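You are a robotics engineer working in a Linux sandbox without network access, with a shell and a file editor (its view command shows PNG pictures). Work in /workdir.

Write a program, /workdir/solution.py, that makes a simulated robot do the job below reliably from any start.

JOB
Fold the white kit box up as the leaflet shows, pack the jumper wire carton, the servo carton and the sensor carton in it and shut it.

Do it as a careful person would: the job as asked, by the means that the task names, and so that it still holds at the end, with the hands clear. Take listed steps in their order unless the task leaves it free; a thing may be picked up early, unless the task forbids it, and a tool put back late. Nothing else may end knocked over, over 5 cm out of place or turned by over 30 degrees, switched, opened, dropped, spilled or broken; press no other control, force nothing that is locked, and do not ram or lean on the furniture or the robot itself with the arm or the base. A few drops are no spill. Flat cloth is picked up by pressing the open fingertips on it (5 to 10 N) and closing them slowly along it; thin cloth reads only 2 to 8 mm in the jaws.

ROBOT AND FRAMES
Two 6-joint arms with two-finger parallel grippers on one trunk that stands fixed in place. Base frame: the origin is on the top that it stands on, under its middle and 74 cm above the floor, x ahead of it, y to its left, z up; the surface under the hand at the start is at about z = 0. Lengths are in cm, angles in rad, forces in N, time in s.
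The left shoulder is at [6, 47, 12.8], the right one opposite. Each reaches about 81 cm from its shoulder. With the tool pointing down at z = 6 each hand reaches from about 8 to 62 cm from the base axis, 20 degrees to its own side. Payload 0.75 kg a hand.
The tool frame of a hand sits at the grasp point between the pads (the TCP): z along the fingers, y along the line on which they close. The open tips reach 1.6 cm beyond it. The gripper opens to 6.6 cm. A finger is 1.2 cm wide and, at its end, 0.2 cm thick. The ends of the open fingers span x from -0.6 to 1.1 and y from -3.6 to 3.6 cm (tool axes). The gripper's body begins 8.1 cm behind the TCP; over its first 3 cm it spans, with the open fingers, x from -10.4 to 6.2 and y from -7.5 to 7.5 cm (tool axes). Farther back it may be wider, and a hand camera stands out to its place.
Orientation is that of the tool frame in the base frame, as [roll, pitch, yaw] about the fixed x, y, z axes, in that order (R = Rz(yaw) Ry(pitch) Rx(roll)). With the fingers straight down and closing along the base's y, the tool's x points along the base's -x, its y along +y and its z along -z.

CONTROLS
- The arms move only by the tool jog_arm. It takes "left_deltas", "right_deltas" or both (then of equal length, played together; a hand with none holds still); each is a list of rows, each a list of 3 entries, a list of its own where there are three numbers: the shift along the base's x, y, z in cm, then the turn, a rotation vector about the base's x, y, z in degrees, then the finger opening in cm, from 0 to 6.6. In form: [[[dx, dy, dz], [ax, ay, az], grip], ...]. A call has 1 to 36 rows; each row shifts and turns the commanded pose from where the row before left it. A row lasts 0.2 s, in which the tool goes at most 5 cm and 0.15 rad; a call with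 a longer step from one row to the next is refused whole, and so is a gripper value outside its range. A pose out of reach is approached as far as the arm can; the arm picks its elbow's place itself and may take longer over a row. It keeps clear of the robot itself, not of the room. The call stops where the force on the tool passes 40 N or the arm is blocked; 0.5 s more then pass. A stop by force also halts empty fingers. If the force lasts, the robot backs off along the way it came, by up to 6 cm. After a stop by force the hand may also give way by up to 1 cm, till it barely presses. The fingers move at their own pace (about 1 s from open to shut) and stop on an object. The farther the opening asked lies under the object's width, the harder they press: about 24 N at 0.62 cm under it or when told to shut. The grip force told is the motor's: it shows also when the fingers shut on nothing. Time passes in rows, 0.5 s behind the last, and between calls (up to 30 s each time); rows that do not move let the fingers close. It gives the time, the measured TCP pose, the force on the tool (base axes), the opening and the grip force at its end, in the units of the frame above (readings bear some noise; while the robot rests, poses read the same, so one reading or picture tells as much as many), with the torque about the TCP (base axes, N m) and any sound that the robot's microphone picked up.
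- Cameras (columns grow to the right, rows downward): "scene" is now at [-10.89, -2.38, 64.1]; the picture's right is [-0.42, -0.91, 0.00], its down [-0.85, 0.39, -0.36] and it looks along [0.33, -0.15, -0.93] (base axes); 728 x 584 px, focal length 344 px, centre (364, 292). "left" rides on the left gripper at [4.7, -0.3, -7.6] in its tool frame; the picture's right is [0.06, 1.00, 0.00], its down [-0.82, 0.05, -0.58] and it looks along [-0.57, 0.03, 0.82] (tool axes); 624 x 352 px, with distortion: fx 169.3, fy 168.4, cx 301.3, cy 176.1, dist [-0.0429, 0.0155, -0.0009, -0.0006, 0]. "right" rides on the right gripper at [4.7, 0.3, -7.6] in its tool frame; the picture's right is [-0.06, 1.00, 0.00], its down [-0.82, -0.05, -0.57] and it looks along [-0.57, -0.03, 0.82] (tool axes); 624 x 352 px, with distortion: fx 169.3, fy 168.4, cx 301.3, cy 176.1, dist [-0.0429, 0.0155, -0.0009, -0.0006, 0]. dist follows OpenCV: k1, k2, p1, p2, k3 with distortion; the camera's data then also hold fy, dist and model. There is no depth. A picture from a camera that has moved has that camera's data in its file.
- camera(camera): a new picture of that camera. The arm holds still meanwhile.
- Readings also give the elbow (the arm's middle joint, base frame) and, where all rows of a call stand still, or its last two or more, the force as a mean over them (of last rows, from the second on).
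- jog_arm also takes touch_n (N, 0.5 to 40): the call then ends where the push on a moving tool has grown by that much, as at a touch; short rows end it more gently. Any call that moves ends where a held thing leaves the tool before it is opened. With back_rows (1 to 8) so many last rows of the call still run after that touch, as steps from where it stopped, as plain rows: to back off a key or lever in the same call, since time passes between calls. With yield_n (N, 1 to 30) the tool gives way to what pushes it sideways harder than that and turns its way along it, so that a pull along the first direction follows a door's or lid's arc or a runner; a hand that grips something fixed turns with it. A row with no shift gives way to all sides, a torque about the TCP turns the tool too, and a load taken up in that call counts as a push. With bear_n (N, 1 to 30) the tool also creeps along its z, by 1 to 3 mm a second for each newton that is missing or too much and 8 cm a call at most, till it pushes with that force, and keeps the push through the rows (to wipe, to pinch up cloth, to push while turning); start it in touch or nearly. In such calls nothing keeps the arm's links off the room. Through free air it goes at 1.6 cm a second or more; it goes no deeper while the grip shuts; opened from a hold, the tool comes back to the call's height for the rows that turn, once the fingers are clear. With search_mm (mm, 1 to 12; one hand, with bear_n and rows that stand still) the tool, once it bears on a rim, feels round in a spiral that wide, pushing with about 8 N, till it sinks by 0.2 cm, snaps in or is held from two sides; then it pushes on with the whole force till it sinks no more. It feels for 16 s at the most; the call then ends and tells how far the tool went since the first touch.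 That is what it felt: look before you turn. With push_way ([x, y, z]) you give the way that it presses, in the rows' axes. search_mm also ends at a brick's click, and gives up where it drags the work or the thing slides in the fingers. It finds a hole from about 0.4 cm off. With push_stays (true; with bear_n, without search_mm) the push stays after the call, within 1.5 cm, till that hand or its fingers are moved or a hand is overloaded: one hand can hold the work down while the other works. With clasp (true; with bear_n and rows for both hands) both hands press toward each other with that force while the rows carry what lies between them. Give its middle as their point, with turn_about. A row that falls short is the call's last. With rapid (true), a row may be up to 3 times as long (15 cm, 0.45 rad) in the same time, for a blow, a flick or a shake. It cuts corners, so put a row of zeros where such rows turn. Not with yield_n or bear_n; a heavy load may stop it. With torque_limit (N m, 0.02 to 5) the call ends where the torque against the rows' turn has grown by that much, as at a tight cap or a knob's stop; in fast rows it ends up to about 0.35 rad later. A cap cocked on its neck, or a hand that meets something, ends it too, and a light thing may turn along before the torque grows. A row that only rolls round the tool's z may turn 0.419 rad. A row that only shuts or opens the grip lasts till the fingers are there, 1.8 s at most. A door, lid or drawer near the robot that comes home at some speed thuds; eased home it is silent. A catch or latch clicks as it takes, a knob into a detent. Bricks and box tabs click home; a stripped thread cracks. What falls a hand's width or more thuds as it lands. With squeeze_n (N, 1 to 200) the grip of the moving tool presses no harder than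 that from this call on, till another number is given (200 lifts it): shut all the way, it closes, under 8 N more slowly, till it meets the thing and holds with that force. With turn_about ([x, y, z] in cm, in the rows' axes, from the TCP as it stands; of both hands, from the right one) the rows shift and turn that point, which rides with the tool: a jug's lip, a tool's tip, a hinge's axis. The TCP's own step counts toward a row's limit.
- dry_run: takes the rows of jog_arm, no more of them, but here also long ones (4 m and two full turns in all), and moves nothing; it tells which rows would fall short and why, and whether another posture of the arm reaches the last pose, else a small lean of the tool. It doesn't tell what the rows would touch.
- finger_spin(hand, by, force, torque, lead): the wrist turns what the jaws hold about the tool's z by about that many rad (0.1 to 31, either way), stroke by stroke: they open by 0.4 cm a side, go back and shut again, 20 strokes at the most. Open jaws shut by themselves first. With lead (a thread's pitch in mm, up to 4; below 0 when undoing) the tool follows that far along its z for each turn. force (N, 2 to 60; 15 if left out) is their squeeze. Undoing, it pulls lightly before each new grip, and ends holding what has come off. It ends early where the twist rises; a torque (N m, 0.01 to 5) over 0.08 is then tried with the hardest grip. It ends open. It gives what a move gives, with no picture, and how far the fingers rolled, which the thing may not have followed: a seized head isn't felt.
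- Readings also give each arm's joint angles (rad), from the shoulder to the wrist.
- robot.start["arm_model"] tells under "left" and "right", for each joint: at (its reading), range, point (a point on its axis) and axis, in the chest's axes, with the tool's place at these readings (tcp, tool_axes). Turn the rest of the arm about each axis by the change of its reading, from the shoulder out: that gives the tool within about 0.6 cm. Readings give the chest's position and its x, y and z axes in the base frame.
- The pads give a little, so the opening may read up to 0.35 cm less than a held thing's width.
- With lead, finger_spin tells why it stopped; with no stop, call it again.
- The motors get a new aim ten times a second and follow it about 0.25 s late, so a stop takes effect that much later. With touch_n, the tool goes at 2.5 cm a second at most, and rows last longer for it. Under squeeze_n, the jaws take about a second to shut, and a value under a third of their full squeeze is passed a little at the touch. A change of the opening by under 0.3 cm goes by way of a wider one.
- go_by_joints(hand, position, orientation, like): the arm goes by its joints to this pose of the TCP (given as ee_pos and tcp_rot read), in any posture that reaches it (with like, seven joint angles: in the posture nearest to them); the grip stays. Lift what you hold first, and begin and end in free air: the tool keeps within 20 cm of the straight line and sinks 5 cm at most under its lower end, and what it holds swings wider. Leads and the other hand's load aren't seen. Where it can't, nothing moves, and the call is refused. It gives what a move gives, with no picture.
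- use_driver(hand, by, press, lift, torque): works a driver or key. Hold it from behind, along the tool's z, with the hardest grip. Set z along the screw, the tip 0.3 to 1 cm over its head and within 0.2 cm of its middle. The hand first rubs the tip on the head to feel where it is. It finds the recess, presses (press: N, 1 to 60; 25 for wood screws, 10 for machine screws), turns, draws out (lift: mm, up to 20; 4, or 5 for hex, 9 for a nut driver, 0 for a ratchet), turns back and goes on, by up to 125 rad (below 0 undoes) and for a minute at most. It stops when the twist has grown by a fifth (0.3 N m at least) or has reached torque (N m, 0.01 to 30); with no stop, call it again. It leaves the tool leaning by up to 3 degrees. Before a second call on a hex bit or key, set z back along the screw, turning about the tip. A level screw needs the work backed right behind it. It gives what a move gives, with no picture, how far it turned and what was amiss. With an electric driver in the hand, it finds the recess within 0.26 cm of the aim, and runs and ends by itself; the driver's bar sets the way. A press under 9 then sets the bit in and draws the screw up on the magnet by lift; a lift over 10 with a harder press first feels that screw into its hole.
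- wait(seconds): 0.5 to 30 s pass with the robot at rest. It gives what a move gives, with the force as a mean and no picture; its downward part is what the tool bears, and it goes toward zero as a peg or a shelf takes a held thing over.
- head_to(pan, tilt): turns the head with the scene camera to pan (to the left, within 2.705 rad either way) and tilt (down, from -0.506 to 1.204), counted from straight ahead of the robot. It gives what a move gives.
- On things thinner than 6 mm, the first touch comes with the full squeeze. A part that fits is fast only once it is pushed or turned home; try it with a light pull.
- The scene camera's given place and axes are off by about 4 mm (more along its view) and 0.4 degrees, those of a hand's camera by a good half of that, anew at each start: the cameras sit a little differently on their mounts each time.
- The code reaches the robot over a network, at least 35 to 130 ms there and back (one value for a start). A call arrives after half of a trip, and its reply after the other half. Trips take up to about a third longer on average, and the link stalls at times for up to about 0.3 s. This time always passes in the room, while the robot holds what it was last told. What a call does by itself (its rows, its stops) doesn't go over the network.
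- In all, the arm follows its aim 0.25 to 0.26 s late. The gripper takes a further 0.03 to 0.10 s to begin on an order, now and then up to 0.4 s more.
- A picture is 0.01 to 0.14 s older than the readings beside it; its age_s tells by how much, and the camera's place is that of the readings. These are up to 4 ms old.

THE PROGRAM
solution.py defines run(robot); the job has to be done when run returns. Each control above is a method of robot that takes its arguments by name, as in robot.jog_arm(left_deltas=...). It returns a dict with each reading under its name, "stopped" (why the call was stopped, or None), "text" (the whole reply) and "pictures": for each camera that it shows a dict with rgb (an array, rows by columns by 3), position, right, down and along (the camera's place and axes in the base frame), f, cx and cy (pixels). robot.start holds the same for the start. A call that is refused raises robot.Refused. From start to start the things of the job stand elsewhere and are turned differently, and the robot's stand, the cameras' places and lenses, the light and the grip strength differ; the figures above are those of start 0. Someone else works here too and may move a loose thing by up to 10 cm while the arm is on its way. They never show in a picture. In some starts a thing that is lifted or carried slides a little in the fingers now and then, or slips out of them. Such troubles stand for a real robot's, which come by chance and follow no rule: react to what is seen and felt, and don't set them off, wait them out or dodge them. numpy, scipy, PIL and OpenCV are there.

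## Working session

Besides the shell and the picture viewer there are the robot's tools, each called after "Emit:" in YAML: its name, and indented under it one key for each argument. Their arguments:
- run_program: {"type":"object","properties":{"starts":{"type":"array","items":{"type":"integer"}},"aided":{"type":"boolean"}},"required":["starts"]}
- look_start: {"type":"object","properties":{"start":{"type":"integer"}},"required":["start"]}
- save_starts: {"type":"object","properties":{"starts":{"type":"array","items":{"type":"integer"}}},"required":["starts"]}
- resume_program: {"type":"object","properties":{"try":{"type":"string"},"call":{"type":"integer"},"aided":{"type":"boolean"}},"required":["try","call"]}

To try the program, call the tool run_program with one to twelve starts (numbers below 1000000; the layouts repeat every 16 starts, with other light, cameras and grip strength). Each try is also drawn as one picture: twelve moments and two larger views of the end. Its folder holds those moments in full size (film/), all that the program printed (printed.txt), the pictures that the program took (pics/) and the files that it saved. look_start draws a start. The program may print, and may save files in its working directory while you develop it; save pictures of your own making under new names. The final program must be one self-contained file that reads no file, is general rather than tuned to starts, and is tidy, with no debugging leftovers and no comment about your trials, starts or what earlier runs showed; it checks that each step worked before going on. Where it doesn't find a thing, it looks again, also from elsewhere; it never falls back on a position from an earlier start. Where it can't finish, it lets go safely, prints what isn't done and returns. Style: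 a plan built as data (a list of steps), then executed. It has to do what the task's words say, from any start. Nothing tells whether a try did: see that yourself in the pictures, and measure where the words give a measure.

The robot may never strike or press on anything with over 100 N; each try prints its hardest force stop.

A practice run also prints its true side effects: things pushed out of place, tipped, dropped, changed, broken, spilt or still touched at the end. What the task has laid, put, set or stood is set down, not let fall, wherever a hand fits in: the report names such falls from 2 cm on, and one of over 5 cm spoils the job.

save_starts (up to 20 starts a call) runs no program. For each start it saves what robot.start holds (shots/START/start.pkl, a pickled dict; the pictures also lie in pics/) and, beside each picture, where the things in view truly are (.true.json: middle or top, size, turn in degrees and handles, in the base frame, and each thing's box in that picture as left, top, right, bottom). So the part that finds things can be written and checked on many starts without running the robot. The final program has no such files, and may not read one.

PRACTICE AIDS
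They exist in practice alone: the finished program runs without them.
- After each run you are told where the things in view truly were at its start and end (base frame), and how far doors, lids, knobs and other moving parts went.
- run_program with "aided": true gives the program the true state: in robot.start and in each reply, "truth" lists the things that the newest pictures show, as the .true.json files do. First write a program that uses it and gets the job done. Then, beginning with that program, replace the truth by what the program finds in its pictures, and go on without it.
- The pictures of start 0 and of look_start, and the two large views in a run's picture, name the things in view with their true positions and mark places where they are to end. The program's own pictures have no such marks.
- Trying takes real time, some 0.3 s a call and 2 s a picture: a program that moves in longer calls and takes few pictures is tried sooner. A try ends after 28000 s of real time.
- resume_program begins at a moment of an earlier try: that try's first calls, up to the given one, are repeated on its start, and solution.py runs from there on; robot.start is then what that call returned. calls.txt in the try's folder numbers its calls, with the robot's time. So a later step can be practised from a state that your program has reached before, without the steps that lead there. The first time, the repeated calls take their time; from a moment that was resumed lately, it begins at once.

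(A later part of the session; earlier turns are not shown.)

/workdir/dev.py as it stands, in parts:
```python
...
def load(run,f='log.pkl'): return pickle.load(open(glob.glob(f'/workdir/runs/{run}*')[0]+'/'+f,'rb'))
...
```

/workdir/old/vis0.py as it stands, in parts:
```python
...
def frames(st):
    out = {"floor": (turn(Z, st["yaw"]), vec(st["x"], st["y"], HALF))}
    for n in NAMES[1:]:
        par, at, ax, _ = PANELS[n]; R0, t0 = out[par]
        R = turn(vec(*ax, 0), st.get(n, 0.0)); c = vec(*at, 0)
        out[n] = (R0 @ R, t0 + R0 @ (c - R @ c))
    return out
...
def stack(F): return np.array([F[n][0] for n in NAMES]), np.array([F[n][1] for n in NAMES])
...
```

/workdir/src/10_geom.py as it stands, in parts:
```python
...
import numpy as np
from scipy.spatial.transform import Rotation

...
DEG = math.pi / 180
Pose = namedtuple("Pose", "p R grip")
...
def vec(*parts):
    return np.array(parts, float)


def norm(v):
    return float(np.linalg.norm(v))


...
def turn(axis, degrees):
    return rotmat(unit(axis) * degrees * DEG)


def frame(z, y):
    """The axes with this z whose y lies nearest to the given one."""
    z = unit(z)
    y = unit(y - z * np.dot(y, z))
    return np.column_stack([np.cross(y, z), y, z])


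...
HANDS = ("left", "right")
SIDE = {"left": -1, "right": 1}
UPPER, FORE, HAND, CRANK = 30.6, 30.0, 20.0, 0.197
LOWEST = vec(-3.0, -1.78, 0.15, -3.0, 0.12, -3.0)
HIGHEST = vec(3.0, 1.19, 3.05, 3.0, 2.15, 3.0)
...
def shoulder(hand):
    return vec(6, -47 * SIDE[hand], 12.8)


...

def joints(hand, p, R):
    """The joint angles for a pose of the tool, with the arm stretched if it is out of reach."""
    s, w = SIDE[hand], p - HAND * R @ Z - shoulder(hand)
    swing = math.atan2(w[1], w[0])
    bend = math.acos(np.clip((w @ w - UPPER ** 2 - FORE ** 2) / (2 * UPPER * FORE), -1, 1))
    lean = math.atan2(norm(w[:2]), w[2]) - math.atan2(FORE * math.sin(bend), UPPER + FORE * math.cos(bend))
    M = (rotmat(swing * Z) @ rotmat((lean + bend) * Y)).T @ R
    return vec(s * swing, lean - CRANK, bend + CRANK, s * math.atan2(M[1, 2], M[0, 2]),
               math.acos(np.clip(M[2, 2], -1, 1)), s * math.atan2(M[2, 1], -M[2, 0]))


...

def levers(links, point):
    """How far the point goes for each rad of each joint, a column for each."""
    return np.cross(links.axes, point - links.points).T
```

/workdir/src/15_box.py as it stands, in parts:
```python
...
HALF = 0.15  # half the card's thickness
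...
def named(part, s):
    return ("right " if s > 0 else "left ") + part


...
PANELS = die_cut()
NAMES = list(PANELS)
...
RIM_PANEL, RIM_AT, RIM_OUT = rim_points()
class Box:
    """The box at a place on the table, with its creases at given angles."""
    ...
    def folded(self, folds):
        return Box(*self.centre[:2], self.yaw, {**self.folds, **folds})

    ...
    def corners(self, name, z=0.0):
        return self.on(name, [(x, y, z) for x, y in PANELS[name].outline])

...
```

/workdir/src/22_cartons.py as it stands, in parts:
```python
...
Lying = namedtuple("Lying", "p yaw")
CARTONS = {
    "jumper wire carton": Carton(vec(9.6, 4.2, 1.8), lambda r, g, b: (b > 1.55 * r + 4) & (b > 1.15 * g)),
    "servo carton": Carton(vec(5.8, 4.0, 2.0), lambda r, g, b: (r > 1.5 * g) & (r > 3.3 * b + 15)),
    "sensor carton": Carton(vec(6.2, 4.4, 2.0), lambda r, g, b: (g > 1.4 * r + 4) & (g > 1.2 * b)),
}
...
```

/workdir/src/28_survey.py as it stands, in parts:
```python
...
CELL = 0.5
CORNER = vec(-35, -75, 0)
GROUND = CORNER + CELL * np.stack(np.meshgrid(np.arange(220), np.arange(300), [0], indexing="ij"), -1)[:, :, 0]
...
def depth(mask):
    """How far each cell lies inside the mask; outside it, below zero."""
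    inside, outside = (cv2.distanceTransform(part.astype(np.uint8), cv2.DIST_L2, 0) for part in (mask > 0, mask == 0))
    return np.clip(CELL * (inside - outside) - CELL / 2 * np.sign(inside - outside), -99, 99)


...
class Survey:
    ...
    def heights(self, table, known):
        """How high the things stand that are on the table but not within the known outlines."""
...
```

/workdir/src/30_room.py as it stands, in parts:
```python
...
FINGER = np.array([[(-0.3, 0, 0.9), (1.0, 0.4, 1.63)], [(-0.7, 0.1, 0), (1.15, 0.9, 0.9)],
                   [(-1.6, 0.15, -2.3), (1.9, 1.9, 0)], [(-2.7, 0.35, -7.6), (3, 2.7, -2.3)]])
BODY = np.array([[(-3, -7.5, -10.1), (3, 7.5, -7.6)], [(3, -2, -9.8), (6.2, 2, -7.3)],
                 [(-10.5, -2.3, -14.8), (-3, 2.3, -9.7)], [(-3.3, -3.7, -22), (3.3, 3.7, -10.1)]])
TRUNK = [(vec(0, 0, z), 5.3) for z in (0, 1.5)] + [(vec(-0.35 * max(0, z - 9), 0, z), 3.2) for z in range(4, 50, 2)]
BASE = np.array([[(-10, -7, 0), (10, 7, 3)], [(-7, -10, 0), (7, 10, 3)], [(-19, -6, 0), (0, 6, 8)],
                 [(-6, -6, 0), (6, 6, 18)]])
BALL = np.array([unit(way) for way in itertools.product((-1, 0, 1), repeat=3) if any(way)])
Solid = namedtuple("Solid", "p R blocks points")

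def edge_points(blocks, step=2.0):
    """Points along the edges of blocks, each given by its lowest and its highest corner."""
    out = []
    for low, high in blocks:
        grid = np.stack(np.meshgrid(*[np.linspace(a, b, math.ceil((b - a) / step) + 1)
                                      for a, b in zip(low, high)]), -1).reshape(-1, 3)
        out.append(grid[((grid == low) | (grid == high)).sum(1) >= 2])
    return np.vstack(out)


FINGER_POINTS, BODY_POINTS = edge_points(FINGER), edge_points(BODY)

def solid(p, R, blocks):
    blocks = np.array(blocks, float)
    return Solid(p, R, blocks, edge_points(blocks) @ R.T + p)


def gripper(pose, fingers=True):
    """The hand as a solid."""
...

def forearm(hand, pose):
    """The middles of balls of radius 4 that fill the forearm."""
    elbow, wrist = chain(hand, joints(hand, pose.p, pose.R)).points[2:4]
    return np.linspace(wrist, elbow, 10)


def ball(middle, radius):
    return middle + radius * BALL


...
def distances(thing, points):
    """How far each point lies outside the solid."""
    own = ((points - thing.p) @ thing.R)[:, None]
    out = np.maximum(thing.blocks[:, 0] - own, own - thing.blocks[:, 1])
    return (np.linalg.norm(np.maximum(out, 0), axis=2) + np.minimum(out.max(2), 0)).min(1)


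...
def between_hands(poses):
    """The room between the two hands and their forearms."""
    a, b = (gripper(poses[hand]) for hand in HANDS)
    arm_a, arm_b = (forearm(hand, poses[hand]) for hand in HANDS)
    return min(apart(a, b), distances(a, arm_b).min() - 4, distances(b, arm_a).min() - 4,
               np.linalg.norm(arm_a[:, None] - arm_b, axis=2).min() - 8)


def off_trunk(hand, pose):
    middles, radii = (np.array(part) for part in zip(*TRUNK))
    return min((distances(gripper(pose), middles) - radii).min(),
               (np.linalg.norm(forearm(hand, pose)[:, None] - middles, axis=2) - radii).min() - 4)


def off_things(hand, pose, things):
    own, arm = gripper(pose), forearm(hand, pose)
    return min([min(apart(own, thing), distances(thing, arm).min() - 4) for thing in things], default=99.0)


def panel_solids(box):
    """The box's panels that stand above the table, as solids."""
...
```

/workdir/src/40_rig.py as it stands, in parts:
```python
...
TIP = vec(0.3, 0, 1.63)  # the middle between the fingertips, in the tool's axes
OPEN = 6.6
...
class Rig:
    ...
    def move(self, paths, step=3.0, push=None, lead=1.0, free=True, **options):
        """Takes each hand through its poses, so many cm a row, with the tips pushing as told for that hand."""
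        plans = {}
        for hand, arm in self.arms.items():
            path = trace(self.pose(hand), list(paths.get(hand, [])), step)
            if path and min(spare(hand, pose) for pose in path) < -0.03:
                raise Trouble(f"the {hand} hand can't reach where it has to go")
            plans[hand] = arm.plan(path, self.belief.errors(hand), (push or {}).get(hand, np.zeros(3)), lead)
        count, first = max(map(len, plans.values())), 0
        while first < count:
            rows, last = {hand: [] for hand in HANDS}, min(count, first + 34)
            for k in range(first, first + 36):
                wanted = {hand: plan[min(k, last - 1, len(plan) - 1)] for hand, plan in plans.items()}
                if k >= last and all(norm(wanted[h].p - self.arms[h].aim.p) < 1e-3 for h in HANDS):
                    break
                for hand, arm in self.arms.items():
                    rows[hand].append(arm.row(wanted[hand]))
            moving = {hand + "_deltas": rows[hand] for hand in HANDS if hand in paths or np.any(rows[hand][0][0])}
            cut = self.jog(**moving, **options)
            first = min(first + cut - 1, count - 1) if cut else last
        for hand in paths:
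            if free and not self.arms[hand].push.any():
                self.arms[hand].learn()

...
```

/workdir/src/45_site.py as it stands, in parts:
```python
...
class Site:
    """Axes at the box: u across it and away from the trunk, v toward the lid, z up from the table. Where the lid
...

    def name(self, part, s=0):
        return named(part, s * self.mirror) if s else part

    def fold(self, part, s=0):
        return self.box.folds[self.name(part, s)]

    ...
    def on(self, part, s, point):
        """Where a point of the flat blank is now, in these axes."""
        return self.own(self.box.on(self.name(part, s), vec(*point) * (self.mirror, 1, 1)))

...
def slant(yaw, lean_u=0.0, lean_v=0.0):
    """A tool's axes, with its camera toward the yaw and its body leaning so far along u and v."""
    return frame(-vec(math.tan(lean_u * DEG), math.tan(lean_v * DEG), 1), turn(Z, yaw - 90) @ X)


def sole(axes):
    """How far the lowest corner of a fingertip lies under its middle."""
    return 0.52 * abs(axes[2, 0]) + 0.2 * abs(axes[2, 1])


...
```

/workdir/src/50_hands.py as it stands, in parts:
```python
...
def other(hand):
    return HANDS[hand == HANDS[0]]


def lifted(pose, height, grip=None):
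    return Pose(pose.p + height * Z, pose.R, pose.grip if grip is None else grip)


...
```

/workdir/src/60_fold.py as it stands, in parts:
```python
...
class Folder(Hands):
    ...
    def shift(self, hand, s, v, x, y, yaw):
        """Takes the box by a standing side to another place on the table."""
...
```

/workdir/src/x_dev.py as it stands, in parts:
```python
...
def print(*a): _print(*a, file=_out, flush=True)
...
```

View /workdir/pics/a.png

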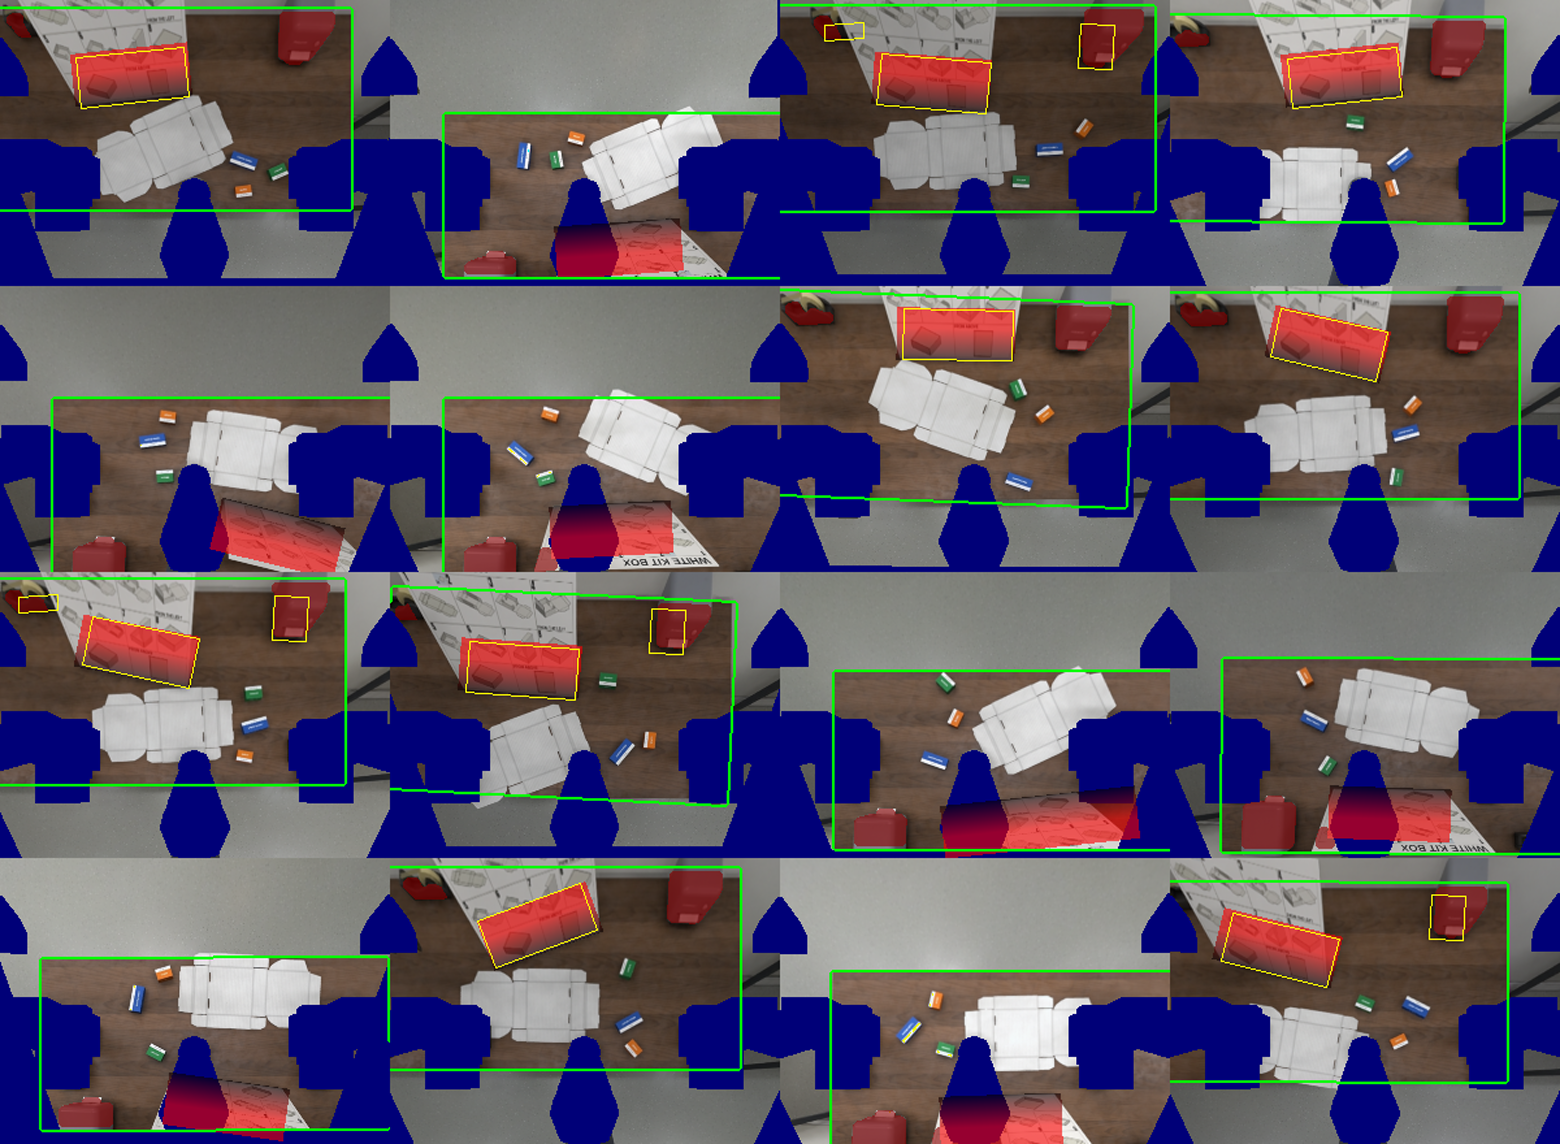

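```bash
cd /workdir
python3 - <<'E'
s=open('src/10_geom.py').read()
i=s.index("def joints("); j=s.index("def levers(")
s=s[:i]+'''def posture(hand, p, R):
    """Joint angles, elbow and wrist for one or many poses of the tool, with the arm stretched if out of reach."""
    s, wrist = SIDE[hand], p - HAND * R[..., 2]
    x, y, z = np.moveaxis(wrist - shoulder(hand), -1, 0)
    swing, radius = np.arctan2(y, x), np.hypot(x, y)
    bend = np.arccos(np.clip((radius ** 2 + z ** 2 - UPPER ** 2 - FORE ** 2) / (2 * UPPER * FORE), -1, 1))
    lean = np.arctan2(radius, z) - np.arctan2(FORE * np.sin(bend), UPPER + FORE * np.cos(bend))
    out = np.stack([np.cos(swing), np.sin(swing), 0 * swing], -1)
    upper, under, fore = (out * np.sin(a)[..., None] + Z * np.cos(a)[..., None]
                          for a in (lean, lean + bend + math.pi / 2, lean + bend))
    M = np.stack([under, out[..., [1, 0, 2]] * (-1, 1, 0), fore], -2) @ R
    q = np.stack([s * swing, lean - CRANK, bend + CRANK, s * np.arctan2(M[..., 1, 2], M[..., 0, 2]),
                  np.arccos(np.clip(M[..., 2, 2], -1, 1)), s * np.arctan2(M[..., 2, 1], -M[..., 2, 0])], -1)
    return q, shoulder(hand) + UPPER * upper, wrist


def joints(hand, p, R):
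    return posture(hand, p, R)[0]


def spare(q):
    """By how much these joint angles stay within their ranges."""
    return np.minimum(q - LOWEST, HIGHEST - q).min(-1)


'''+s[j:]
s=s.replace("LOWEST = vec(-3.0, -1.78, 0.15,","LOWEST = vec(-3.0, -1.78, 0.4,")
s=s.replace("from scipy.spatial.transform","from scipy import ndimage, sparse, spatial\nfrom scipy.spatial.transform")
open('src/10_geom.py','w').write(s)

s=open('src/30_room.py').read()
i=s.index("def forearm("); j=s.index("def ball(")
s=s[:i]+'''def forearm(hand, pose):
    """The middles of balls that fill the forearm."""
    return np.linspace(*posture(hand, pose.p, pose.R)[1:], 10)


'''+s[j:]
i=s.index("def off_trunk("); j=s.index("def off_things(")
s=s[:i]+s[j:]
s=s.replace(".min() - 4",".min() - ARM").replace(".min() - 8",".min() - 2 * ARM").replace("BALL = np","ARM = 4.0  # the forearm's radius\nBALL = np")
s+='''

def panel_points(box, step=2.0):
    """Points spread over all panels."""
    clouds = []
    for name in NAMES:
        outline = np.array(PANELS[name].outline, np.float32)
        grid = itertools.product(*[np.arange(low, high, step) for low, high in zip(outline.min(0), outline.max(0))])
        inner = [(x, y, 0) for x, y in grid if cv2.pointPolygonTest(outline, (float(x), float(y)), True) > 0.8]
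        clouds += [box.corners(name), box.on(name, np.vstack([RIM_AT[RIM_PANEL == NAMES.index(name)][::5], *inner]))]
    return np.vstack(clouds)


def thinned(points, step=1.5):
    return points[np.unique(np.round(points / step), axis=0, return_index=True)[1]]


class Shifts:
    """Many ways to move something over the table: turns about a centre, each with a shift."""

    def __init__(self, centre, moves):
        self.moves = np.reshape(moves, (-1, 3))
        self.R = Rotation.from_rotvec(self.moves[:, 2:] * DEG * Z).as_matrix()
        self.t = centre + self.moves * (1, 1, 0) - self.R @ centre

    def of(self, points, which=slice(None)):
        return points @ self.R[which].transpose(0, 2, 1) + self.t[which, None]

    def undone(self, points):
        return (points - self.t[:, None]) @ self.R


STAY = Shifts(np.zeros(3), np.zeros(3))


class Room:
    """How far each place lies from what must not be touched, and from the table's edge."""

    def __init__(self, table, heights):
        self.table, self.floor = depth(table), -depth(heights > 0)
        space = GROUND[::2, ::2, None] + np.outer(np.arange(48), Z)
        self.space = ndimage.distance_transform_edt(space[..., 2] >= heights[::2, ::2, None]) - 0.5
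        for middle, radius in TRUNK:
            self.space = np.minimum(self.space, np.linalg.norm(space - middle, axis=3) - radius)
        for hand in HANDS:
            base = solid(shoulder(hand) * (1, 1, 0), np.eye(3), BASE)
            self.space = np.minimum(self.space, distances(base, space.reshape(-1, 3)).reshape(self.space.shape))

    @staticmethod
    def read(field, points):
        where = (points - CORNER)[..., :field.ndim] / (CELL if field.ndim == 2 else 1)
        return ndimage.map_coordinates(field, np.moveaxis(where, -1, 0), order=1, mode="nearest")

    def for_hand(self, hand, poses, shifts=STAY):
        """The least room round the hand at these poses, for each shift. A joint near its end counts as want of room."""
        least = np.full(len(shifts.t), 99.0)
        arms = [posture(hand, shifts.R @ pose.p + shifts.t, shifts.R @ pose.R) for pose in poses]
        for q, _, _ in arms:
            least = np.minimum(least, 1 + 20 * spare(q))
        for pose, (_, elbow, wrist) in zip(poses, arms):
            alive, points = least > -1, gripper(pose).points
            rooms = [least[alive], self.read(self.space, shifts.of(points, alive)).min(1, initial=99),
                     self.read(self.space, np.linspace(wrist[alive], elbow[alive], 8)).min(0) - ARM]
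            if points[:, 2].min() < 0.5:
                rooms.append(self.read(self.table, shifts.of(points[points[:, 2] < 0.5], alive)).min(1))
            least[alive] = np.min(rooms, 0)
        return least

    def for_box(self, box, points, shifts=STAY):
        """The least room round the points of a box, for each shift; it has to rest on the table too."""
        low = points[:, 2] < 1
        rests = [(box.corners("floor"), 2.5), (box.at([(0, 22, 0)]), -1)]
        return np.min([self.read(self.floor, shifts.of(points[low])).min(1),
                       self.read(self.space, shifts.of(points[~low])).min(1, initial=99),
                       *(self.read(self.table, shifts.of(at)).min(1) + grace for at, grace in rests)], 0)
'''
open('src/30_room.py','w').write(s)
s=open('src/40_rig.py').read()
s=s.replace("min(spare(hand, pose) for pose in path)","min(spare(joints(hand, pose.p, pose.R)) for pose in path)")
open('src/40_rig.py','w').write(s)
E
mkdir -p old7; mv src/60_fold.py src/70_pack.py src/75_lid.py old7/
cat > src/55_place.py <<'E'

# ---------------------------------------------------------------- where to put the box for a step

AMPLE = 2.5  # more room than this is of no use


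class Way:
    """One way to do a part of a step: each hand's telling poses, what it is worth at best, and its settings."""

    def __init__(self, poses, worth=AMPLE, **settings):
        self.poses, self.worth = poses, worth
        self.__dict__.update(settings)


def rooms_of(ways, room, shifts):
    """The room that each way leaves, for each shift of the box."""
    known = {}
    for way in ways:
        for hand, poses in way.poses.items():
            if id(poses) not in known:
                known[id(poses)] = room.for_hand(hand, poses, shifts)
    return np.array([np.min([known[id(poses)] for poses in way.poses.values()], 0).clip(max=AMPLE) + way.worth - AMPLE
                     for way in ways])


def ground_taken(points, ways):
    """The points near the table that the box and the hands pass."""
    points = np.vstack([points] + [gripper(pose).points for way in ways for poses in way.poses.values() for pose in poses])
    return points[points[:, 2] < 3.5]


def gaps(points, shifts, name, lying):
    """How far a carton lies from the points, for each shift of them."""
    length, width, _ = CARTONS[name].size
    spine = lying.p + np.outer((-0.5, 0, 0.5), turn(Z, lying.yaw) @ X) * (length - width + 1)
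    return spatial.cKDTree(points[:, :2]).query(shifts.undone(spine)[..., :2])[0].min(1) - width / 2 - 0.5


class Places:
    """The places to which the box can be taken, as a grid round where it is, with the cheapest route to each."""

    def __init__(self, site, room, cartons):
        self.site, self.room, self.cartons, box = site, room, cartons, site.box
        here = vec(*box.centre[:2], (box.yaw + 90) % 180 - 90)
        axes = [step * np.arange(min(0, math.ceil((low - at) / step)), max(0, (high - at) // step) + 1)
                for at, (low, high, step) in zip(here, ((0, 38, 2), (-28, 28, 2), (-45, 45, 7)))]
        grid = np.stack(np.meshgrid(*axes, indexing="ij"), -1)
        self.shifts = Shifts(box.centre, grid)
        self.here, self.skew = np.argmin(np.abs(self.shifts.moves).sum(1)), np.abs(self.shifts.moves[:, 2] + here[2])
        self.points, self.carriers = thinned(panel_points(box)), carriers(site)
        self.link(np.arange(len(self.skew)).reshape(grid.shape[:3]))

    def link(self, index):
        """Finds the routes in a graph with a layer for each way to hold the box, and a first one for none."""
        free = self.room.for_box(self.site.box, self.points, self.shifts)
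        toll = 1 + 12 * np.maximum(0, 2 - free) + 3 * self.crowding(self.points)
        passable, count, edges = free > min(0.5, free[self.here] - 0.2), index.size, []
        padded = np.pad(index, 1, constant_values=-1)
        for layer, (way, room) in enumerate(zip(self.carriers, rooms_of(self.carriers, self.room, self.shifts)), 1):
            held = np.append(passable & (room > 0.8), False)
            nodes = np.flatnonzero(held)
            edges += [(nodes, nodes + layer * count, np.full(len(nodes), way.cost)),
                      (nodes + layer * count, nodes, np.ones(len(nodes)))]
            for step in itertools.product((-1, 0, 1), repeat=3):
                if any(step) and (way.turns or not step[2]):
                    ends = np.roll(padded, step, (0, 1, 2))[1:-1, 1:-1, 1:-1].ravel()[nodes]
                    a, b = nodes[held[ends]], ends[held[ends]]
                    edges.append((a + layer * count, b + layer * count, 2 * norm(step) * (toll[b] + AMPLE - room[b])))
        a, b, cost = (np.concatenate(column) for column in zip(*edges))
        graph = sparse.csr_matrix((cost, (a, b)), shape=(count * (len(self.carriers) + 1),) * 2)
        cost, self.before = sparse.csgraph.dijkstra(graph, indices=self.here, return_predecessors=True)
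        self.cost = cost[:count]

    def crowding(self, points):
        """How many cartons lie among the points, for each place."""
        return sum(gaps(points, self.shifts, *carton) < 1.5 for carton in self.cartons.items()) + 0 * self.skew

    def rate(self, points, parts):
        """For each place the room that a step has there, and what it costs to do it there."""
        room = self.room.for_box(self.site.box, points, self.shifts).clip(max=AMPLE)
        for ways in parts:
            room = np.minimum(room, rooms_of(ways, self.room, self.shifts).max(0))
        taken = ground_taken(points, [ways[0] for ways in parts])
        return room, self.cost + 60 * (AMPLE - room) + 0.5 * self.skew + 25 * self.crowding(taken)

    def route(self, place):
        """The legs to a place: each a way to hold the box and the moves that it passes."""
        nodes, count = [place], len(self.cost)
        while nodes[0] != self.here:
            nodes.insert(0, self.before[nodes[0]])
        return [(self.carriers[layer - 1], self.shifts.moves[np.array(list(run)) % count])
                for layer, run in itertools.groupby(nodes, lambda node: node // count) if layer]


def pressing(site, hand, u, v, lean=32, lean_u=0):
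    """The pose in which a hand's shut fingertips rest on flat card, as it leans toward its own end of the box."""
    end = site.end(hand)
    axes = slant(90 * end, lean_u, lean * end)
    return site.pose(vec(u, v, 2 * HALF + sole(axes)), axes)


def carriers(site):
    """The ways to take hold of the box: to pinch a wall that stands, or to press on the card and drag it."""
    def pinch(hand, point, yaw):
        return Way({hand: [site.pose(point, slant(yaw), 3.0)]}, turns=True, pinched=True, cost=20)

    def drag(spots, cost):
        poses = {hand: [pressing(site, hand, *spot)] for hand, spot in spots.items()}
        return Way(poses, turns=len(spots) > 1, pinched=False, cost=cost)

    ways = [drag({site.back: (0, 18, 16)}, 45)]
    if site.fold("front") > 80:
        return ways + [pinch(site.front, vec(0, -8.3, 2.8), yaw) for yaw in (0, 180)]
    for s, hand in itertools.product((1, -1), HANDS):
        if site.fold("side", s) > 70:
            ways += [pinch(hand, vec(9.15 * s, 0, 3), yaw) for yaw in (90, -90)]
    return ways + [drag({site.back: (2, 4, 16)}, 35), drag({site.front: (2, 3, 25)}, 35),
                   drag({site.back: (2, 22, 20), site.front: (2, -5, 32)}, 35),
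                   drag({site.back: (2, 20, 20), site.front: (4, -17, 32)}, 40)]
E
python3 - <<'E'
s=open('/workdir/src/45_site.py').read()
s=s.replace('''    def name(self''','''    def end(self, hand):
        """Which way along v this hand's shoulder lies."""
        return 1 if hand == self.back else -1

    def name(self''',1)
open('/workdir/src/45_site.py','w').write(s)
E
cat > src/60_steps.py <<'E'

# ---------------------------------------------------------------- the steps

def with_holders(site, ways, holders):
    """Each way of a working hand, joined with those poses of the other hand that hold the card and leave it room."""
    joined, panels = [], panel_solids(site.box)
    holders = [(hand, [pose]) for hand, pose in holders if off_things(hand, pose, panels) > -0.5]
    for way in ways:
        (worker, work), = way.poses.items()
        for k, (hand, held) in enumerate(pair for pair in holders if pair[0] != worker):
            room = min(between_hands({worker: pose, hand: held[0]}) for pose in work)
            joined.append(Way(**{**vars(way), "poses": {worker: work, hand: held}, "hand": worker,
                                 "worth": min(way.worth - 0.05 * k, room + 1)}))
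    return joined


class Bend:
    """A panel is lifted off the table and bent over so far that it springs back to where it should stand."""

    LIFT = [2, 5, 10, 17, 25, 33, 41, 49]

    def __init__(self, part, s, crease, width, top, seconds):
        self.part, self.s, self.crease, self.width, self.top, self.seconds = part, s, crease, width, top, seconds
        self.out = s * X if s else Y

    def __str__(self):
        return "the " + {1: "far ", -1: "near ", 0: ""}[self.s] + self.part

    def shapes(self, site):
        return [{site.name(self.part, self.s): angle} for angle in (12, 45, 90)]

    def axes(self, way, lean):
        along = way.along * (lean - 7)
        return slant(way.yaw, self.s * lean, along) if self.s else slant(way.yaw, 0, lean)

    def pose(self, site, way, degrees, beyond):
        """The pose that has the outer fingertip under the panel."""
        return site.pose(swing(way.hinge, self.out, degrees, self.width + beyond, 0.1), self.axes(way, way.lean), 3.0, self.out)

    def parts(self, site):
        ways = []
        for hand, offset, lean, flip in itertools.product((site.back, site.front), (0, 4), (26, 16), (0, 180)):
            end = site.end(hand)
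            if self.s:
                v = (22.5 if self.part == "wing" else 0) + offset * end
                way = Way({}, hinge=vec(self.crease * self.s, v, HALF), yaw=90 * end + flip, along=0.6 * end, lean=lean)
                holders = [(other(hand), pressing(site, other(hand), (3.5 - self.crease) * self.s, v, tilt, -10 * self.s))
                           for tilt in (32, 44)]
            elif end > 0:
                way = Way({}, hinge=vec(offset, self.crease, HALF), yaw=180 + flip, along=0, lean=lean)
                holders = [(site.front, pressing(site, site.front, offset, 18.5, tilt)) for tilt in (32, 44)]
            else:
                continue
            edges = [swing(way.hinge, self.out, angle, self.width + 0.6) for angle in (0, self.LIFT[-1])]
            work = [site.pose(edge, self.axes(way, 7), OPEN, self.out) for edge in edges]
            work += [self.pose(site, way, *at) for at in ((40, 1.5), (4, 1), (80, -0.9), (self.top, -0.9))]
            way.poses, way.worth = {hand: work}, AMPLE - offset / 40 - (26 - lean) / 30 - flip / 900
            ways += with_holders(site, [way], holders)
        return [ways]


class Ear:
    """An ear is pinched and turned about its crease."""

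    TOP, SECONDS = 150, 20

    def __init__(self, s, end):
        self.s, self.end, self.part = s, end, "back ear" if end > 0 else "front ear"

    def __str__(self):
        return "the " + ("far " if self.s > 0 else "near ") + self.part

    def shapes(self, site):
        return []

    def pose(self, site, way, degrees, grip):
        ear = named(self.part, self.s)
        shape = Box(0, 0, 0, {named("side", self.s): 89, ear: degrees})
        axes = shape.frames[ear][0] @ frame(-self.s * X, -self.s * self.end * way.flip * Z)
        return site.pose(shape.on(ear, (12.1 * self.s, 12.4 * self.end, 0)), axes, grip)

    def parts(self, site):
        ways = []
        for hand, flip in itertools.product(HANDS, (1, -1)):
            way = Way({}, AMPLE - 0.1 * (flip < 0) - 0.2 * (site.end(hand) != self.end), flip=flip)
            angles = np.linspace(site.fold(self.part, self.s), self.TOP, 7)
            way.poses = {hand: [self.pose(site, way, angle, 2.6) for angle in angles]}
            ways.append(way)
        spots = {site.front: [(-3 * self.s, -11.2, 32), (-3 * self.s, -17, 32), (-5 * self.s, -17, 44)],
                 site.back: [(-3 * self.s, 11.2, 20), (-3 * self.s, 18, 20), (-5 * self.s, 24, 32)]}
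        return [with_holders(site, ways, [(hand, pressing(site, hand, *spot)) for hand in HANDS for spot in spots[hand]])]


class Front:
    """The front wall is raised, and the inner wall is rolled over the ears till its tabs click into the floor."""

    def __str__(self):
        return "the front"

    def shapes(self, site):
        return [{"front": 28, "top": 62, "inner": 14}, {"front": 4, "top": 13, "inner": 13}]

    def parts(self, site):
        ways = []
        for yaw in (0, 180):
            stops = [((0, -20, 0.1), 7, OPEN), ((0, -17, 9.5), 24, 3), ((0, -20.6, 0.7), 24, 3), ((0, -6, 7.5), 24, 3),
                     ((0, -11, 2), 0, 4.2), ((0, -9, 1.4), -7, 1), ((0, -9, 1.4), 12, 1)]
            work = [site.pose(vec(*point), slant(yaw, 0, -lean), grip, -Y) for point, lean, grip in stops]
            ways.append(Way({site.front: work}, AMPLE - yaw / 900, yaw=yaw))
        return [with_holders(site, ways, [(site.back, pressing(site, site.back, 0, 5, lean)) for lean in (22, 33)])]


PLACES = {"jumper wire carton": (-3.3, 1.2), "servo carton": (3.2, 4.5), "sensor carton": (3.2, -2.0)}
CARRY = 8.0  # how high a carton is lifted


def grasp(lying, flip, lean, grip):
    """The pose that has the fingers on a carton's long sides."""
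    axes = turn(Z, lying.yaw + flip) @ slant(0, lean)
    return Pose(lying.p + 0.7 * Z - axes @ TIP, axes, grip)


def carton_solid(name, lying):
    size = CARTONS[name].size
    return solid(lying.p, turn(Z, lying.yaw), [[-size / 2 * (1, 1, 0), size / 2 * (1, 1, 2)]])


class Pack:
    def __init__(self, name):
        self.name = name

    def __str__(self):
        return "the " + self.name

    def shapes(self, site):
        return []

    def parts(self, site):
        goal = Lying(site.at(vec(*PLACES[self.name], 2 * HALF)), site.box.yaw + 90)
        return [[Way({site.front: [grasp(goal, end, 0, 5.5), lifted(grasp(goal, end, 0, 5.5), CARRY)]}) for end in (0, 180)]]


class Lid:
    def __str__(self):
        return "the lid"

    def shapes(self, site):
        return [{"back": back, "lid": lid} for back, lid in ((15, 0), (35, 0), (55, 0), (70, 10), (90, 15), (90, 40), (90, 65))]

    def pinch(self, site, yaw, back, grip):
        flap = site.fold("flap")
        shape = Box(0, 0, 0, {"back": back, "flap": flap})
        return site.pose(shape.on("flap", (0, 32.5, 0)), slant(yaw, 0, 90 - flap - back), grip)

    def poke(self, site, yaw, v, z):
        return site.pose(vec(0, v, z), slant(yaw, 0, 45))

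    def cup(self, site, yaw, lid, flap, clear=0.0):
        shape = Box(0, 0, 0, {"back": 89, "lid": lid, "flap": flap})
        top, front = shape.on("lid", (0, 27.4, -0.35 - clear)), shape.on("flap", (0, 32.7, -0.2 - clear))
        across = top - front
        return site.pose((top + front) / 2, slant(yaw, 0, -math.degrees(math.atan2(across[2], across[1]))), norm(across))

    def parts(self, site):
        def ways(hand, yaws, poses):
            return [Way({hand: poses(yaw)}, AMPLE - 0.4 * k, yaw=yaw) for k, yaw in enumerate(yaws)]

        return [ways(site.front, (90,), lambda yaw: [site.pose(vec(0, -7.5, 5.8), slant(yaw, 0, -42), 5)]),
                ways(site.back, (180, 0), lambda yaw: [self.pinch(site, yaw, back, 3) for back in (0, 18, 36, 54)]),
                ways(site.back, (-90,), lambda yaw: [self.poke(site, yaw, *at) for at in ((32, 2.2), (17.5, 11), (1, 9.7), (9.1, 3.8))]),
                ways(site.front, (180, 0), lambda yaw: [self.cup(site, yaw, *at) for at in ((60, 62), (67, 100), (74, 116))]
                     + [site.pose(vec(0, -6.5, 5.8), slant(yaw, 0, 8), 3.4)])]


PLAN = [
    [Bend("side", s, 9.15, 5.11, 152, 30) for s in (1, -1)],
    [Ear(s, end) for end in (1, -1) for s in (1, -1)],
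    [Front()],
    *([Pack(name)] for name in CARTONS),
    [Bend("wing", s, 8.7, 4.05, 160, 25) for s in (1, -1)],
    [Bend("flap", 0, 30.04, 4.22, 122, 0.5)],
    [Lid()],
]
E
cat > t4.py <<'E'
from dev import *
rooms=pickle.load(open('rooms.pkl','rb'))
def after(step,site):
    if isinstance(step,Bend):
        f={site.name(step.part,step.s):{'side':93,'wing':100,'flap':63}[step.part]}
        if step.part=='side': f.update({site.name(e,step.s):-40 for e in('front ear','back ear')})
        return f
    if isinstance(step,Ear): return {site.name(step.part,step.s):90}
    if isinstance(step,Front): return dict(front=90,top=90,inner=90)
    return {}
def sim(k):
    c,yaw,L,table,H=rooms[k]; room=Room(table,H); box=Box(*c[:2],yaw); cartons={n:Lying(*l) for n,l in L.items()}; out=f'{k} ({c[0]:.0f},{c[1]:.0f},{yaw:.0f})'; t0=time.time()
    for group in PLAN:
        left=list(group)
        while left:
            site=Site(box); P=Places(site,room,cartons); best=None
            for st in left:
                pts=thinned(np.vstack([panel_points(box.folded(f)) for f in [{}]+st.shapes(site)])); parts=st.parts(site)
                r,cost=P.rate(pts,parts); i=np.argmin(cost)
                if best is None or cost[i]<best[0]: best=(cost[i],st,i,r[i],r.max(),pts,parts)
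            _,st,i,r,rmax,pts,parts=best; legs=P.route(i); m=P.shifts.moves[i]
            sh=Shifts(box.centre,m); way=parts[0][np.argmax(rooms_of(parts[0],room,sh)[:,0])]
            allm=np.vstack([mv for _,mv in legs]+[m])
            hit=[n for n,l in cartons.items() if min(gaps(P.points,Shifts(box.centre,allm),n,l).min(),gaps(ground_taken(pts,[way]),sh,n,l)[0])<1.5]
            for n in hit+[getattr(st,'name','')]: cartons.pop(n,None)
            box=Box(*(box.centre[:2]+m[:2]),box.yaw+m[2],{**box.folds,**after(st,site)}); left.remove(st)
            w=''.join(x[0] for x in str(st).split()[1:])+(':'+'FL'[way.hand==site.back] if hasattr(way,'hand') else '')
            out+=' '+(f"[{''.join('p' if c.pinched else str(len(c.poses)) for c,_ in legs)}>{box.centre[0]:.0f},{box.centre[1]*site.mirror:.0f},{((box.yaw+90)%180-90)*site.mirror:.0f}]" if legs else '')+('*'*len(hit))+w+(f'={r:.1f}'+(f'/{rmax:.1f}' if rmax>r+.3 else '') if r<2 else '')
    return out+f' {time.time()-t0:.0f}s'
if __name__=="__main__":
    import multiprocessing as mp
    for o in mp.Pool(2).imap(sim,[int(a) for a in sys.argv[1:]] or range(16)): print(o,flush=True)
E
OMP_NUM_THREADS=1 timeout 550 python3 t4.py 13 2
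```

```text
multiprocessing.pool.RemoteTraceback: 
"""
Traceback (most recent call last):
  File "/workdir/t4.py", line 19, in sim
    r,cost=P.rate(pts,parts); i=np.argmin(cost)
           ~~~~~~^^^^^^^^^^^
  File "<string>", line 82, in rate
ValueError: zero-size array to reduction operation maximum which has no identity
"""

The above exception was the direct cause of the following exception:

Traceback (most recent call last):
  File "/workdir/t4.py", line 32, in <module>
    for o in mp.Pool(2).imap(sim,[int(a) for a in sys.argv[1:]] or range(16)): print(o,flush=True)
             ~~~~~~~~~~~~~~~^^^^^^^^^^^^^^^^^^^^^^^^^^^^^^^^^^^^^^^^^^^^^^^^^
ValueError: zero-size array to reduction operation maximum which has no identity
```

```bash
cd /workdir; python3 - <<'E'
s=open('src/60_steps.py').read()
s=s.replace('''    holders = [(hand, [pose]) for hand, pose in holders if off_things(hand, pose, panels) > -0.5]
''','''    holders = [(hand, [pose], 2.7 + off_things(hand, pose, panels)) for hand, pose in holders]
''').replace("for k, (hand, held) in enumerate(pair for pair in holders if pair[0] != worker):","for k, (hand, held, free) in enumerate(holder for holder in holders if holder[0] != worker):").replace("room + 1)}))","room + 1, free)}))")
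open('src/60_steps.py','w').write(s)
E
cat > t5.py <<'E'
from t4 import *
site=Site(Box(20,0,0,{'right side':93,'right front ear':-40,'right back ear':-40}))
for st in (PLAN[0][1],):
    for w in st.parts(site)[0][::4]:
        o=other(w.hand); print(w.hand,w.lean,w.yaw,'%.2f'%w.worth,'%.1f'%off_things(o,w.poses[o][0],panel_solids(site.box)),[round(between_hands({w.hand:p,o:w.poses[o][0]}),1) for p in w.poses[w.hand]])
E
python3 t5.py; OMP_NUM_THREADS=1 timeout 550 python3 t4.py 13 2
```

```text
left 26 90 2.10 -0.6 [np.float64(4.9), np.float64(3.8), np.float64(10.5), np.float64(11.1), np.float64(6.2), np.float64(2.7)]
left 16 90 2.10 -0.6 [np.float64(4.9), np.float64(3.8), np.float64(8.8), np.float64(8.8), np.float64(5.0), np.float64(1.6)]
left 26 90 2.08 -0.6 [np.float64(4.9), np.float64(3.8), np.float64(10.5), np.float64(11.1), np.float64(6.2), np.float64(2.7)]
left 16 90 2.07 -0.6 [np.float64(4.9), np.float64(3.8), np.float64(8.8), np.float64(8.8), np.float64(5.0), np.float64(1.6)]
right 26 -90 2.10 -0.6 [np.float64(4.9), np.float64(3.8), np.float64(10.5), np.float64(11.1), np.float64(6.2), np.float64(2.7)]
right 16 -90 2.10 -0.6 [np.float64(4.9), np.float64(3.8), np.float64(8.8), np.float64(8.8), np.float64(5.0), np.float64(1.6)]
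right 26 -90 2.08 -0.6 [np.float64(4.9), np.float64(3.8), np.float64(10.5), np.float64(11.1), np.float64(6.2), np.float64(2.7)]
right 16 -90 2.07 -0.6 [np.float64(4.9), np.float64(3.8), np.float64(8.8), np.float64(8.8), np.float64(5.0), np.float64(1.6)]
13 (18,14,0) [1>16,10,0]fs:F [p>20,12,14]*ns:L fbe:L nbe:L [p>18,10,7]ffe:F [p>20,8,14]nfe:F [p>18,8,7]f:F jwc [p>18,4,7]sc sc [p>18,-2,0]nw:L [p>18,-2,14]fw:L=2.0 [p>18,-4,0]f:L [p>22,-4,0]l 127s
2 (16,4,3) [1>4,10,3]*fs:F [p>10,18,-18]ns:L [p>6,16,-4]ffe:F [p>12,20,-4]nbe:L [p>14,24,3]fbe:L [p>18,24,-4]nfe:L [p>18,16,3]f:F [p>18,8,3]jwc [p>18,4,3]sc sc [p>18,-0,3]nw:L [p>18,-2,17]fw:L=2.0 [p>18,-2,-4]f:L [p>18,-4,-4]l 119s
```

```bash
cd /workdir; python3 - <<'E'
s=open('src/30_room.py').read()
s=s.replace('''def edge_points(blocks, step=2.0):''','''def thinned(points, step=1.5):
    return points[np.unique(np.round(points / step), axis=0, return_index=True)[1]]


def edge_points(blocks, step=2.0):''')
s=s.replace('''def thinned(points, step=1.5):
    return points[np.unique(np.round(points / step), axis=0, return_index=True)[1]]


class Shifts''','class Shifts')
s=s.replace("FINGER_POINTS, BODY_POINTS = edge_points(FINGER), edge_points(BODY)","FINGER_POINTS, BODY_POINTS = np.vstack([edge_points(FINGER[[0, 2]], 9), edge_points(FINGER[3:], 6)]), edge_points(BODY, 3)")
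s=s.replace("least = np.minimum(least, 1 + 20 * spare(q))","least = np.min([least, 1 + 20 * spare(q), 1.1 + q[:, 2]], 0)")
s=s.replace("alive, points = least > -1,","alive, points = least > 0,")
open('src/30_room.py','w').write(s)
s=open('src/55_place.py').read()
i=s.index("    def crowding("); j=s.index("    def route(")
s=s[:i]+'''    def best(self, needs):
        """The cheapest pair of a step's need and a place for it, as cost, need and place's number."""
        order, best = np.argsort(self.cost)[:np.isfinite(self.cost).sum()], (np.inf,)
        for batch in np.split(order, range(1, len(order), 400)):
            shifts = Shifts(self.site.box.centre, self.shifts.moves[batch])
            for need in needs:
                if self.cost[batch[0]] < best[0]:
                    room = need.room(self.room, shifts)
                    cost = (self.cost[batch] + 20 * (AMPLE - room) + 150 * np.maximum(0, 1.2 - room)
                            + 0.6 * self.skew[batch] + 25 * crowding(need.ground(), shifts, self.cartons))
                    best = min(best, (cost.min(), need, batch[np.argmin(cost)]), key=lambda option: option[0])
        return best

'''+s[j:]
s=s.replace("3 * self.crowding(self.points)","3 * crowding(self.points, self.shifts, self.cartons)")
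i=s.index("def ground_taken("); j=s.index("def gaps(")
s=s[:i]+'''class Need:
    """The room that a step takes at the box."""

    def __init__(self, step, site):
        self.step, self.box, self.parts = step, site.box, step.parts(site)
        self.points = thinned(np.vstack([panel_points(site.box.folded(folds)) for folds in [{}] + step.shapes(site)]))

    def room(self, room, shifts=STAY):
        return np.min([room.for_box(self.box, self.points, shifts)]
                      + [rooms_of(ways, room, shifts).max(0) for ways in self.parts], 0)

    def ways(self, room, shifts=STAY):
        """The best way for each part, at one place."""
        return [ways[np.argmax(rooms_of(ways, room, shifts))] for ways in self.parts]

    def ground(self, ways=None):
        """The points near the table that the box and the hands pass."""
        poses = [pose for way in ways or [ways[0] for ways in self.parts] for poses in way.poses.values() for pose in poses]
        points = np.vstack([self.points] + [gripper(pose).points for pose in poses])
        return points[points[:, 2] < 3.5]


'''+s[j:]
s=s.replace('''class Places:''','''def crowding(points, shifts, cartons):
    """How many cartons lie among the points, for each shift of them."""
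    return sum(gaps(points, shifts, *carton) < 1.5 for carton in cartons.items())


class Places:''')
open('src/55_place.py','w').write(s)
s=open('t4.py').read()
i=s.index("            site=Site(box); P="); j=s.index("            allm=")
s=s[:i]+'''            site=Site(box); P=Places(site,room,cartons); _,need,i=P.best([Need(st,site) for st in left]); st=need.step; legs=P.route(i); m=P.shifts.moves[i]
            sh=Shifts(box.centre,m); ways=need.ways(room,sh); way=ways[0]; r=need.room(room,sh)[0]; rmax=0
'''+s[j:]
s=s.replace("ground_taken(pts,[way])","need.ground(ways)")
open('t4.py','w').write(s)
E
python3 -c "
from dev import *
print(len(gripper(Pose(Z,np.eye(3),3)).points), len(thinned(panel_points(Box(0,0,0)))))"
OMP_NUM_THREADS=1 timeout 570 python3 t4.py
```

```text
152 430
0 (20,6,24) [1>12,18,24]*fs:L [p>18,18,3]ns:L=1.7 fbe:L nbe:L ffe:L=1.6 [p>20,22,3]nfe:L=2.0 [p>20,6,3]f:F jwc=1.9 [p>20,-8,3]sc sc nw:L [p>16,-12,3]fw:L=1.9 f:L [p>18,-6,-4]l 18s
1 (12,-20,201) [2>14,20,-42]*fs:F=1.7 [p>14,18,-21]ns:L [p>18,20,-0]fbe:L nbe:L [p>20,20,-0]nfe:L [p>16,16,-0]ffe:L [p>22,14,-0]f:F=1.9 [p>22,4,-0]jwc [p>20,4,-0]sc=1.6 sc [p>18,-2,7]fw:L nw:L=1.5 [p>18,-4,-0]f:L [p>22,-4,-0]l 18s
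2 (16,4,3) [1>14,22,3]*ns:L=1.9 [p>12,24,17]fs:L=1.3 nbe:L [p>14,24,3]fbe:L ffe:L=1.7 [p>18,24,-4]nfe:L [p>16,8,3]f:F jwc=1.8 [p>18,-6,3]sc sc nw:L [p>18,-2,17]fw:L=1.9 [p>18,-2,-4]f:L l 17s
3 (4,17,0) [1>8,21,0]ns:L=1.7 [p>4,15,-7]fs:F=1.3 [p>4,17,7]*nbe:L [p>14,25,0]fbe:L [p>14,27,7]ffe:L=1.9 [p>16,23,-7]nfe:L=1.9 [p>16,17,0]*f:F=1.6 [p>18,-1,0]jwc sc sc nw:L=1.9 [p>18,-3,14]fw:L=1.9 [p>18,-7,0]f:L [p>22,-3,0]l 18s
4 (12,-18,171) [1>14,20,9]fs:L [p>18,20,2]ns:L=1.7 fbe:L nbe:L ffe:L=1.3 [p>22,20,2]nfe:L [p>18,16,-5]f:F=1.8 [p>18,6,2]jwc=2.0 [p>18,4,9]sc=1.7 sc fw:L=1.9 [p>18,-6,2]nw:L=1.8 f:L [p>18,-4,-5]l 15s
5 (17,-19,156) fs:L=1.8 [p>21,15,3]ns:L=1.8 fbe:L nbe:L nfe:F=1.7 ffe:L=1.3 [p>19,15,-4]f:F=1.8 [p>17,1,3]jwc sc=2.0 sc fw:L=1.8 nw:L=1.2 [p>17,-3,-4]f:L [p>19,-3,-4]l 15s
6 (25,6,342) [2>27,10,-4]ns:L [p>21,10,3]fs:L fbe:L nbe:L ffe:F=1.9 [p>25,8,3]nfe:F [p>23,8,3]f:F jwc=1.7 [p>19,-6,3]sc sc fw:L nw:L=1.7 f:L [p>19,-4,-4]l 15s
7 (18,11,3) *fs:L [p>22,11,3]ns:L=1.8 fbe:L nbe:L ffe:L=1.9 [p>24,7,3]nfe:F [p>22,7,-4]f:F jwc=1.6 [p>20,-5,3]sc sc fw:L nw:L=1.6 f:L [p>20,-3,-4]l 15s
8 (16,4,3) [2>4,8,3]fs:F=1.8 [p>12,20,-4]ns:L=1.7 nbe:L=1.4 [p>14,24,-4]fbe:L [p>16,24,-11]nfe:L [p>14,24,10]ffe:L [p>16,10,3]f:F [p>18,-2,3]jwc sc sc nw:L=1.9 [p>18,-2,17]fw:L=1.9 [p>18,-8,3]f:L [p>18,-6,-4]l 18s
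9 (6,18,21) [12>0,8,7]*fs:F=1.7 [p>6,16,-14]ns:L=2.0 ffe:F=1.8 [p>6,20,7]nbe:L [p>12,24,0]fbe:L=1.5 [p>6,24,7]nfe:L=1.6 [p>12,16,14]f:F=1.3 [p>12,10,35]jwc=1.5 [p>16,2,7]sc=1.1 sc=1.1 [p>16,0,14]nw:L=1.3 [p>16,0,21]fw:L=0.8 [p>16,0,0]f:L=1.1 [p>16,-12,0]l=1.1 19s
10 (15,-20,204) [2>19,18,-3]ns:L fs:L=1.7 fbe:L nbe:L *nfe:L=1.3 [p>17,16,4]ffe:L f:F=1.6 [p>17,2,4]jwc sc=1.8 sc fw:L=1.9 [p>17,-8,-3]nw:L=1.9 f:L [p>19,-6,-3]l 15s
11 (22,-9,168) fs:L ns:L=1.6 fbe:L nbe:L nfe:F ffe:F=1.7 f:F jwc=1.5 [p>20,-7,-2]sc sc fw:L nw:L=1.8 f:L l 14s
12 (24,-14,177) ns:L [p>18,18,-4]fs:L fbe:L nbe:L [p>20,20,-4]nfe:L [p>18,16,3]ffe:L f:F=1.7 [p>18,2,3]jwc sc=1.9 sc fw:L=2.0 [p>18,-6,3]nw:L=1.8 f:L [p>18,-6,-4]l 16s
13 (18,14,0) [1>16,10,0]fs:F=1.6 [p>16,20,0]*ns:L=1.5 fbe:L nbe:L ffe:L=1.4 [p>20,22,0]nfe:L [p>16,16,0]f:F=1.8 [p>18,-2,0]jwc sc sc nw:L [p>18,-2,14]fw:L=1.9 [p>18,-6,0]f:L [p>22,-2,0]l 17s
14 (8,-16,180) [1>22,14,-0]ns:L [p>14,22,7]fs:L=1.8 fbe:L ffe:L nbe:L=1.7 [p>20,22,-0]nfe:L [p>18,16,-0]f:F=1.7 [p>18,-0,-0]jwc sc sc nw:L=1.8 [p>18,-2,7]fw:L=1.8 [p>20,-4,-0]f:L [p>22,-4,-0]l 16s
15 (2,18,351) [1>2,14,-9]*fs:F=1.8 [p>8,18,-9]ns:L [p>8,20,5]nbe:L [p>6,14,-2]ffe:F=1.9 [p>12,24,-2]fbe:L [p>8,26,5]nfe:L=1.4 [p>12,16,19]f:F=1.7 [p>14,10,26]jwc=1.6 [p>20,-4,26]sc sc fw:L=1.7 [p>28,-28,-2]nw:L=1.9 [p>24,-26,12]f:L [p>24,-10,26]l=1.8 17s
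```

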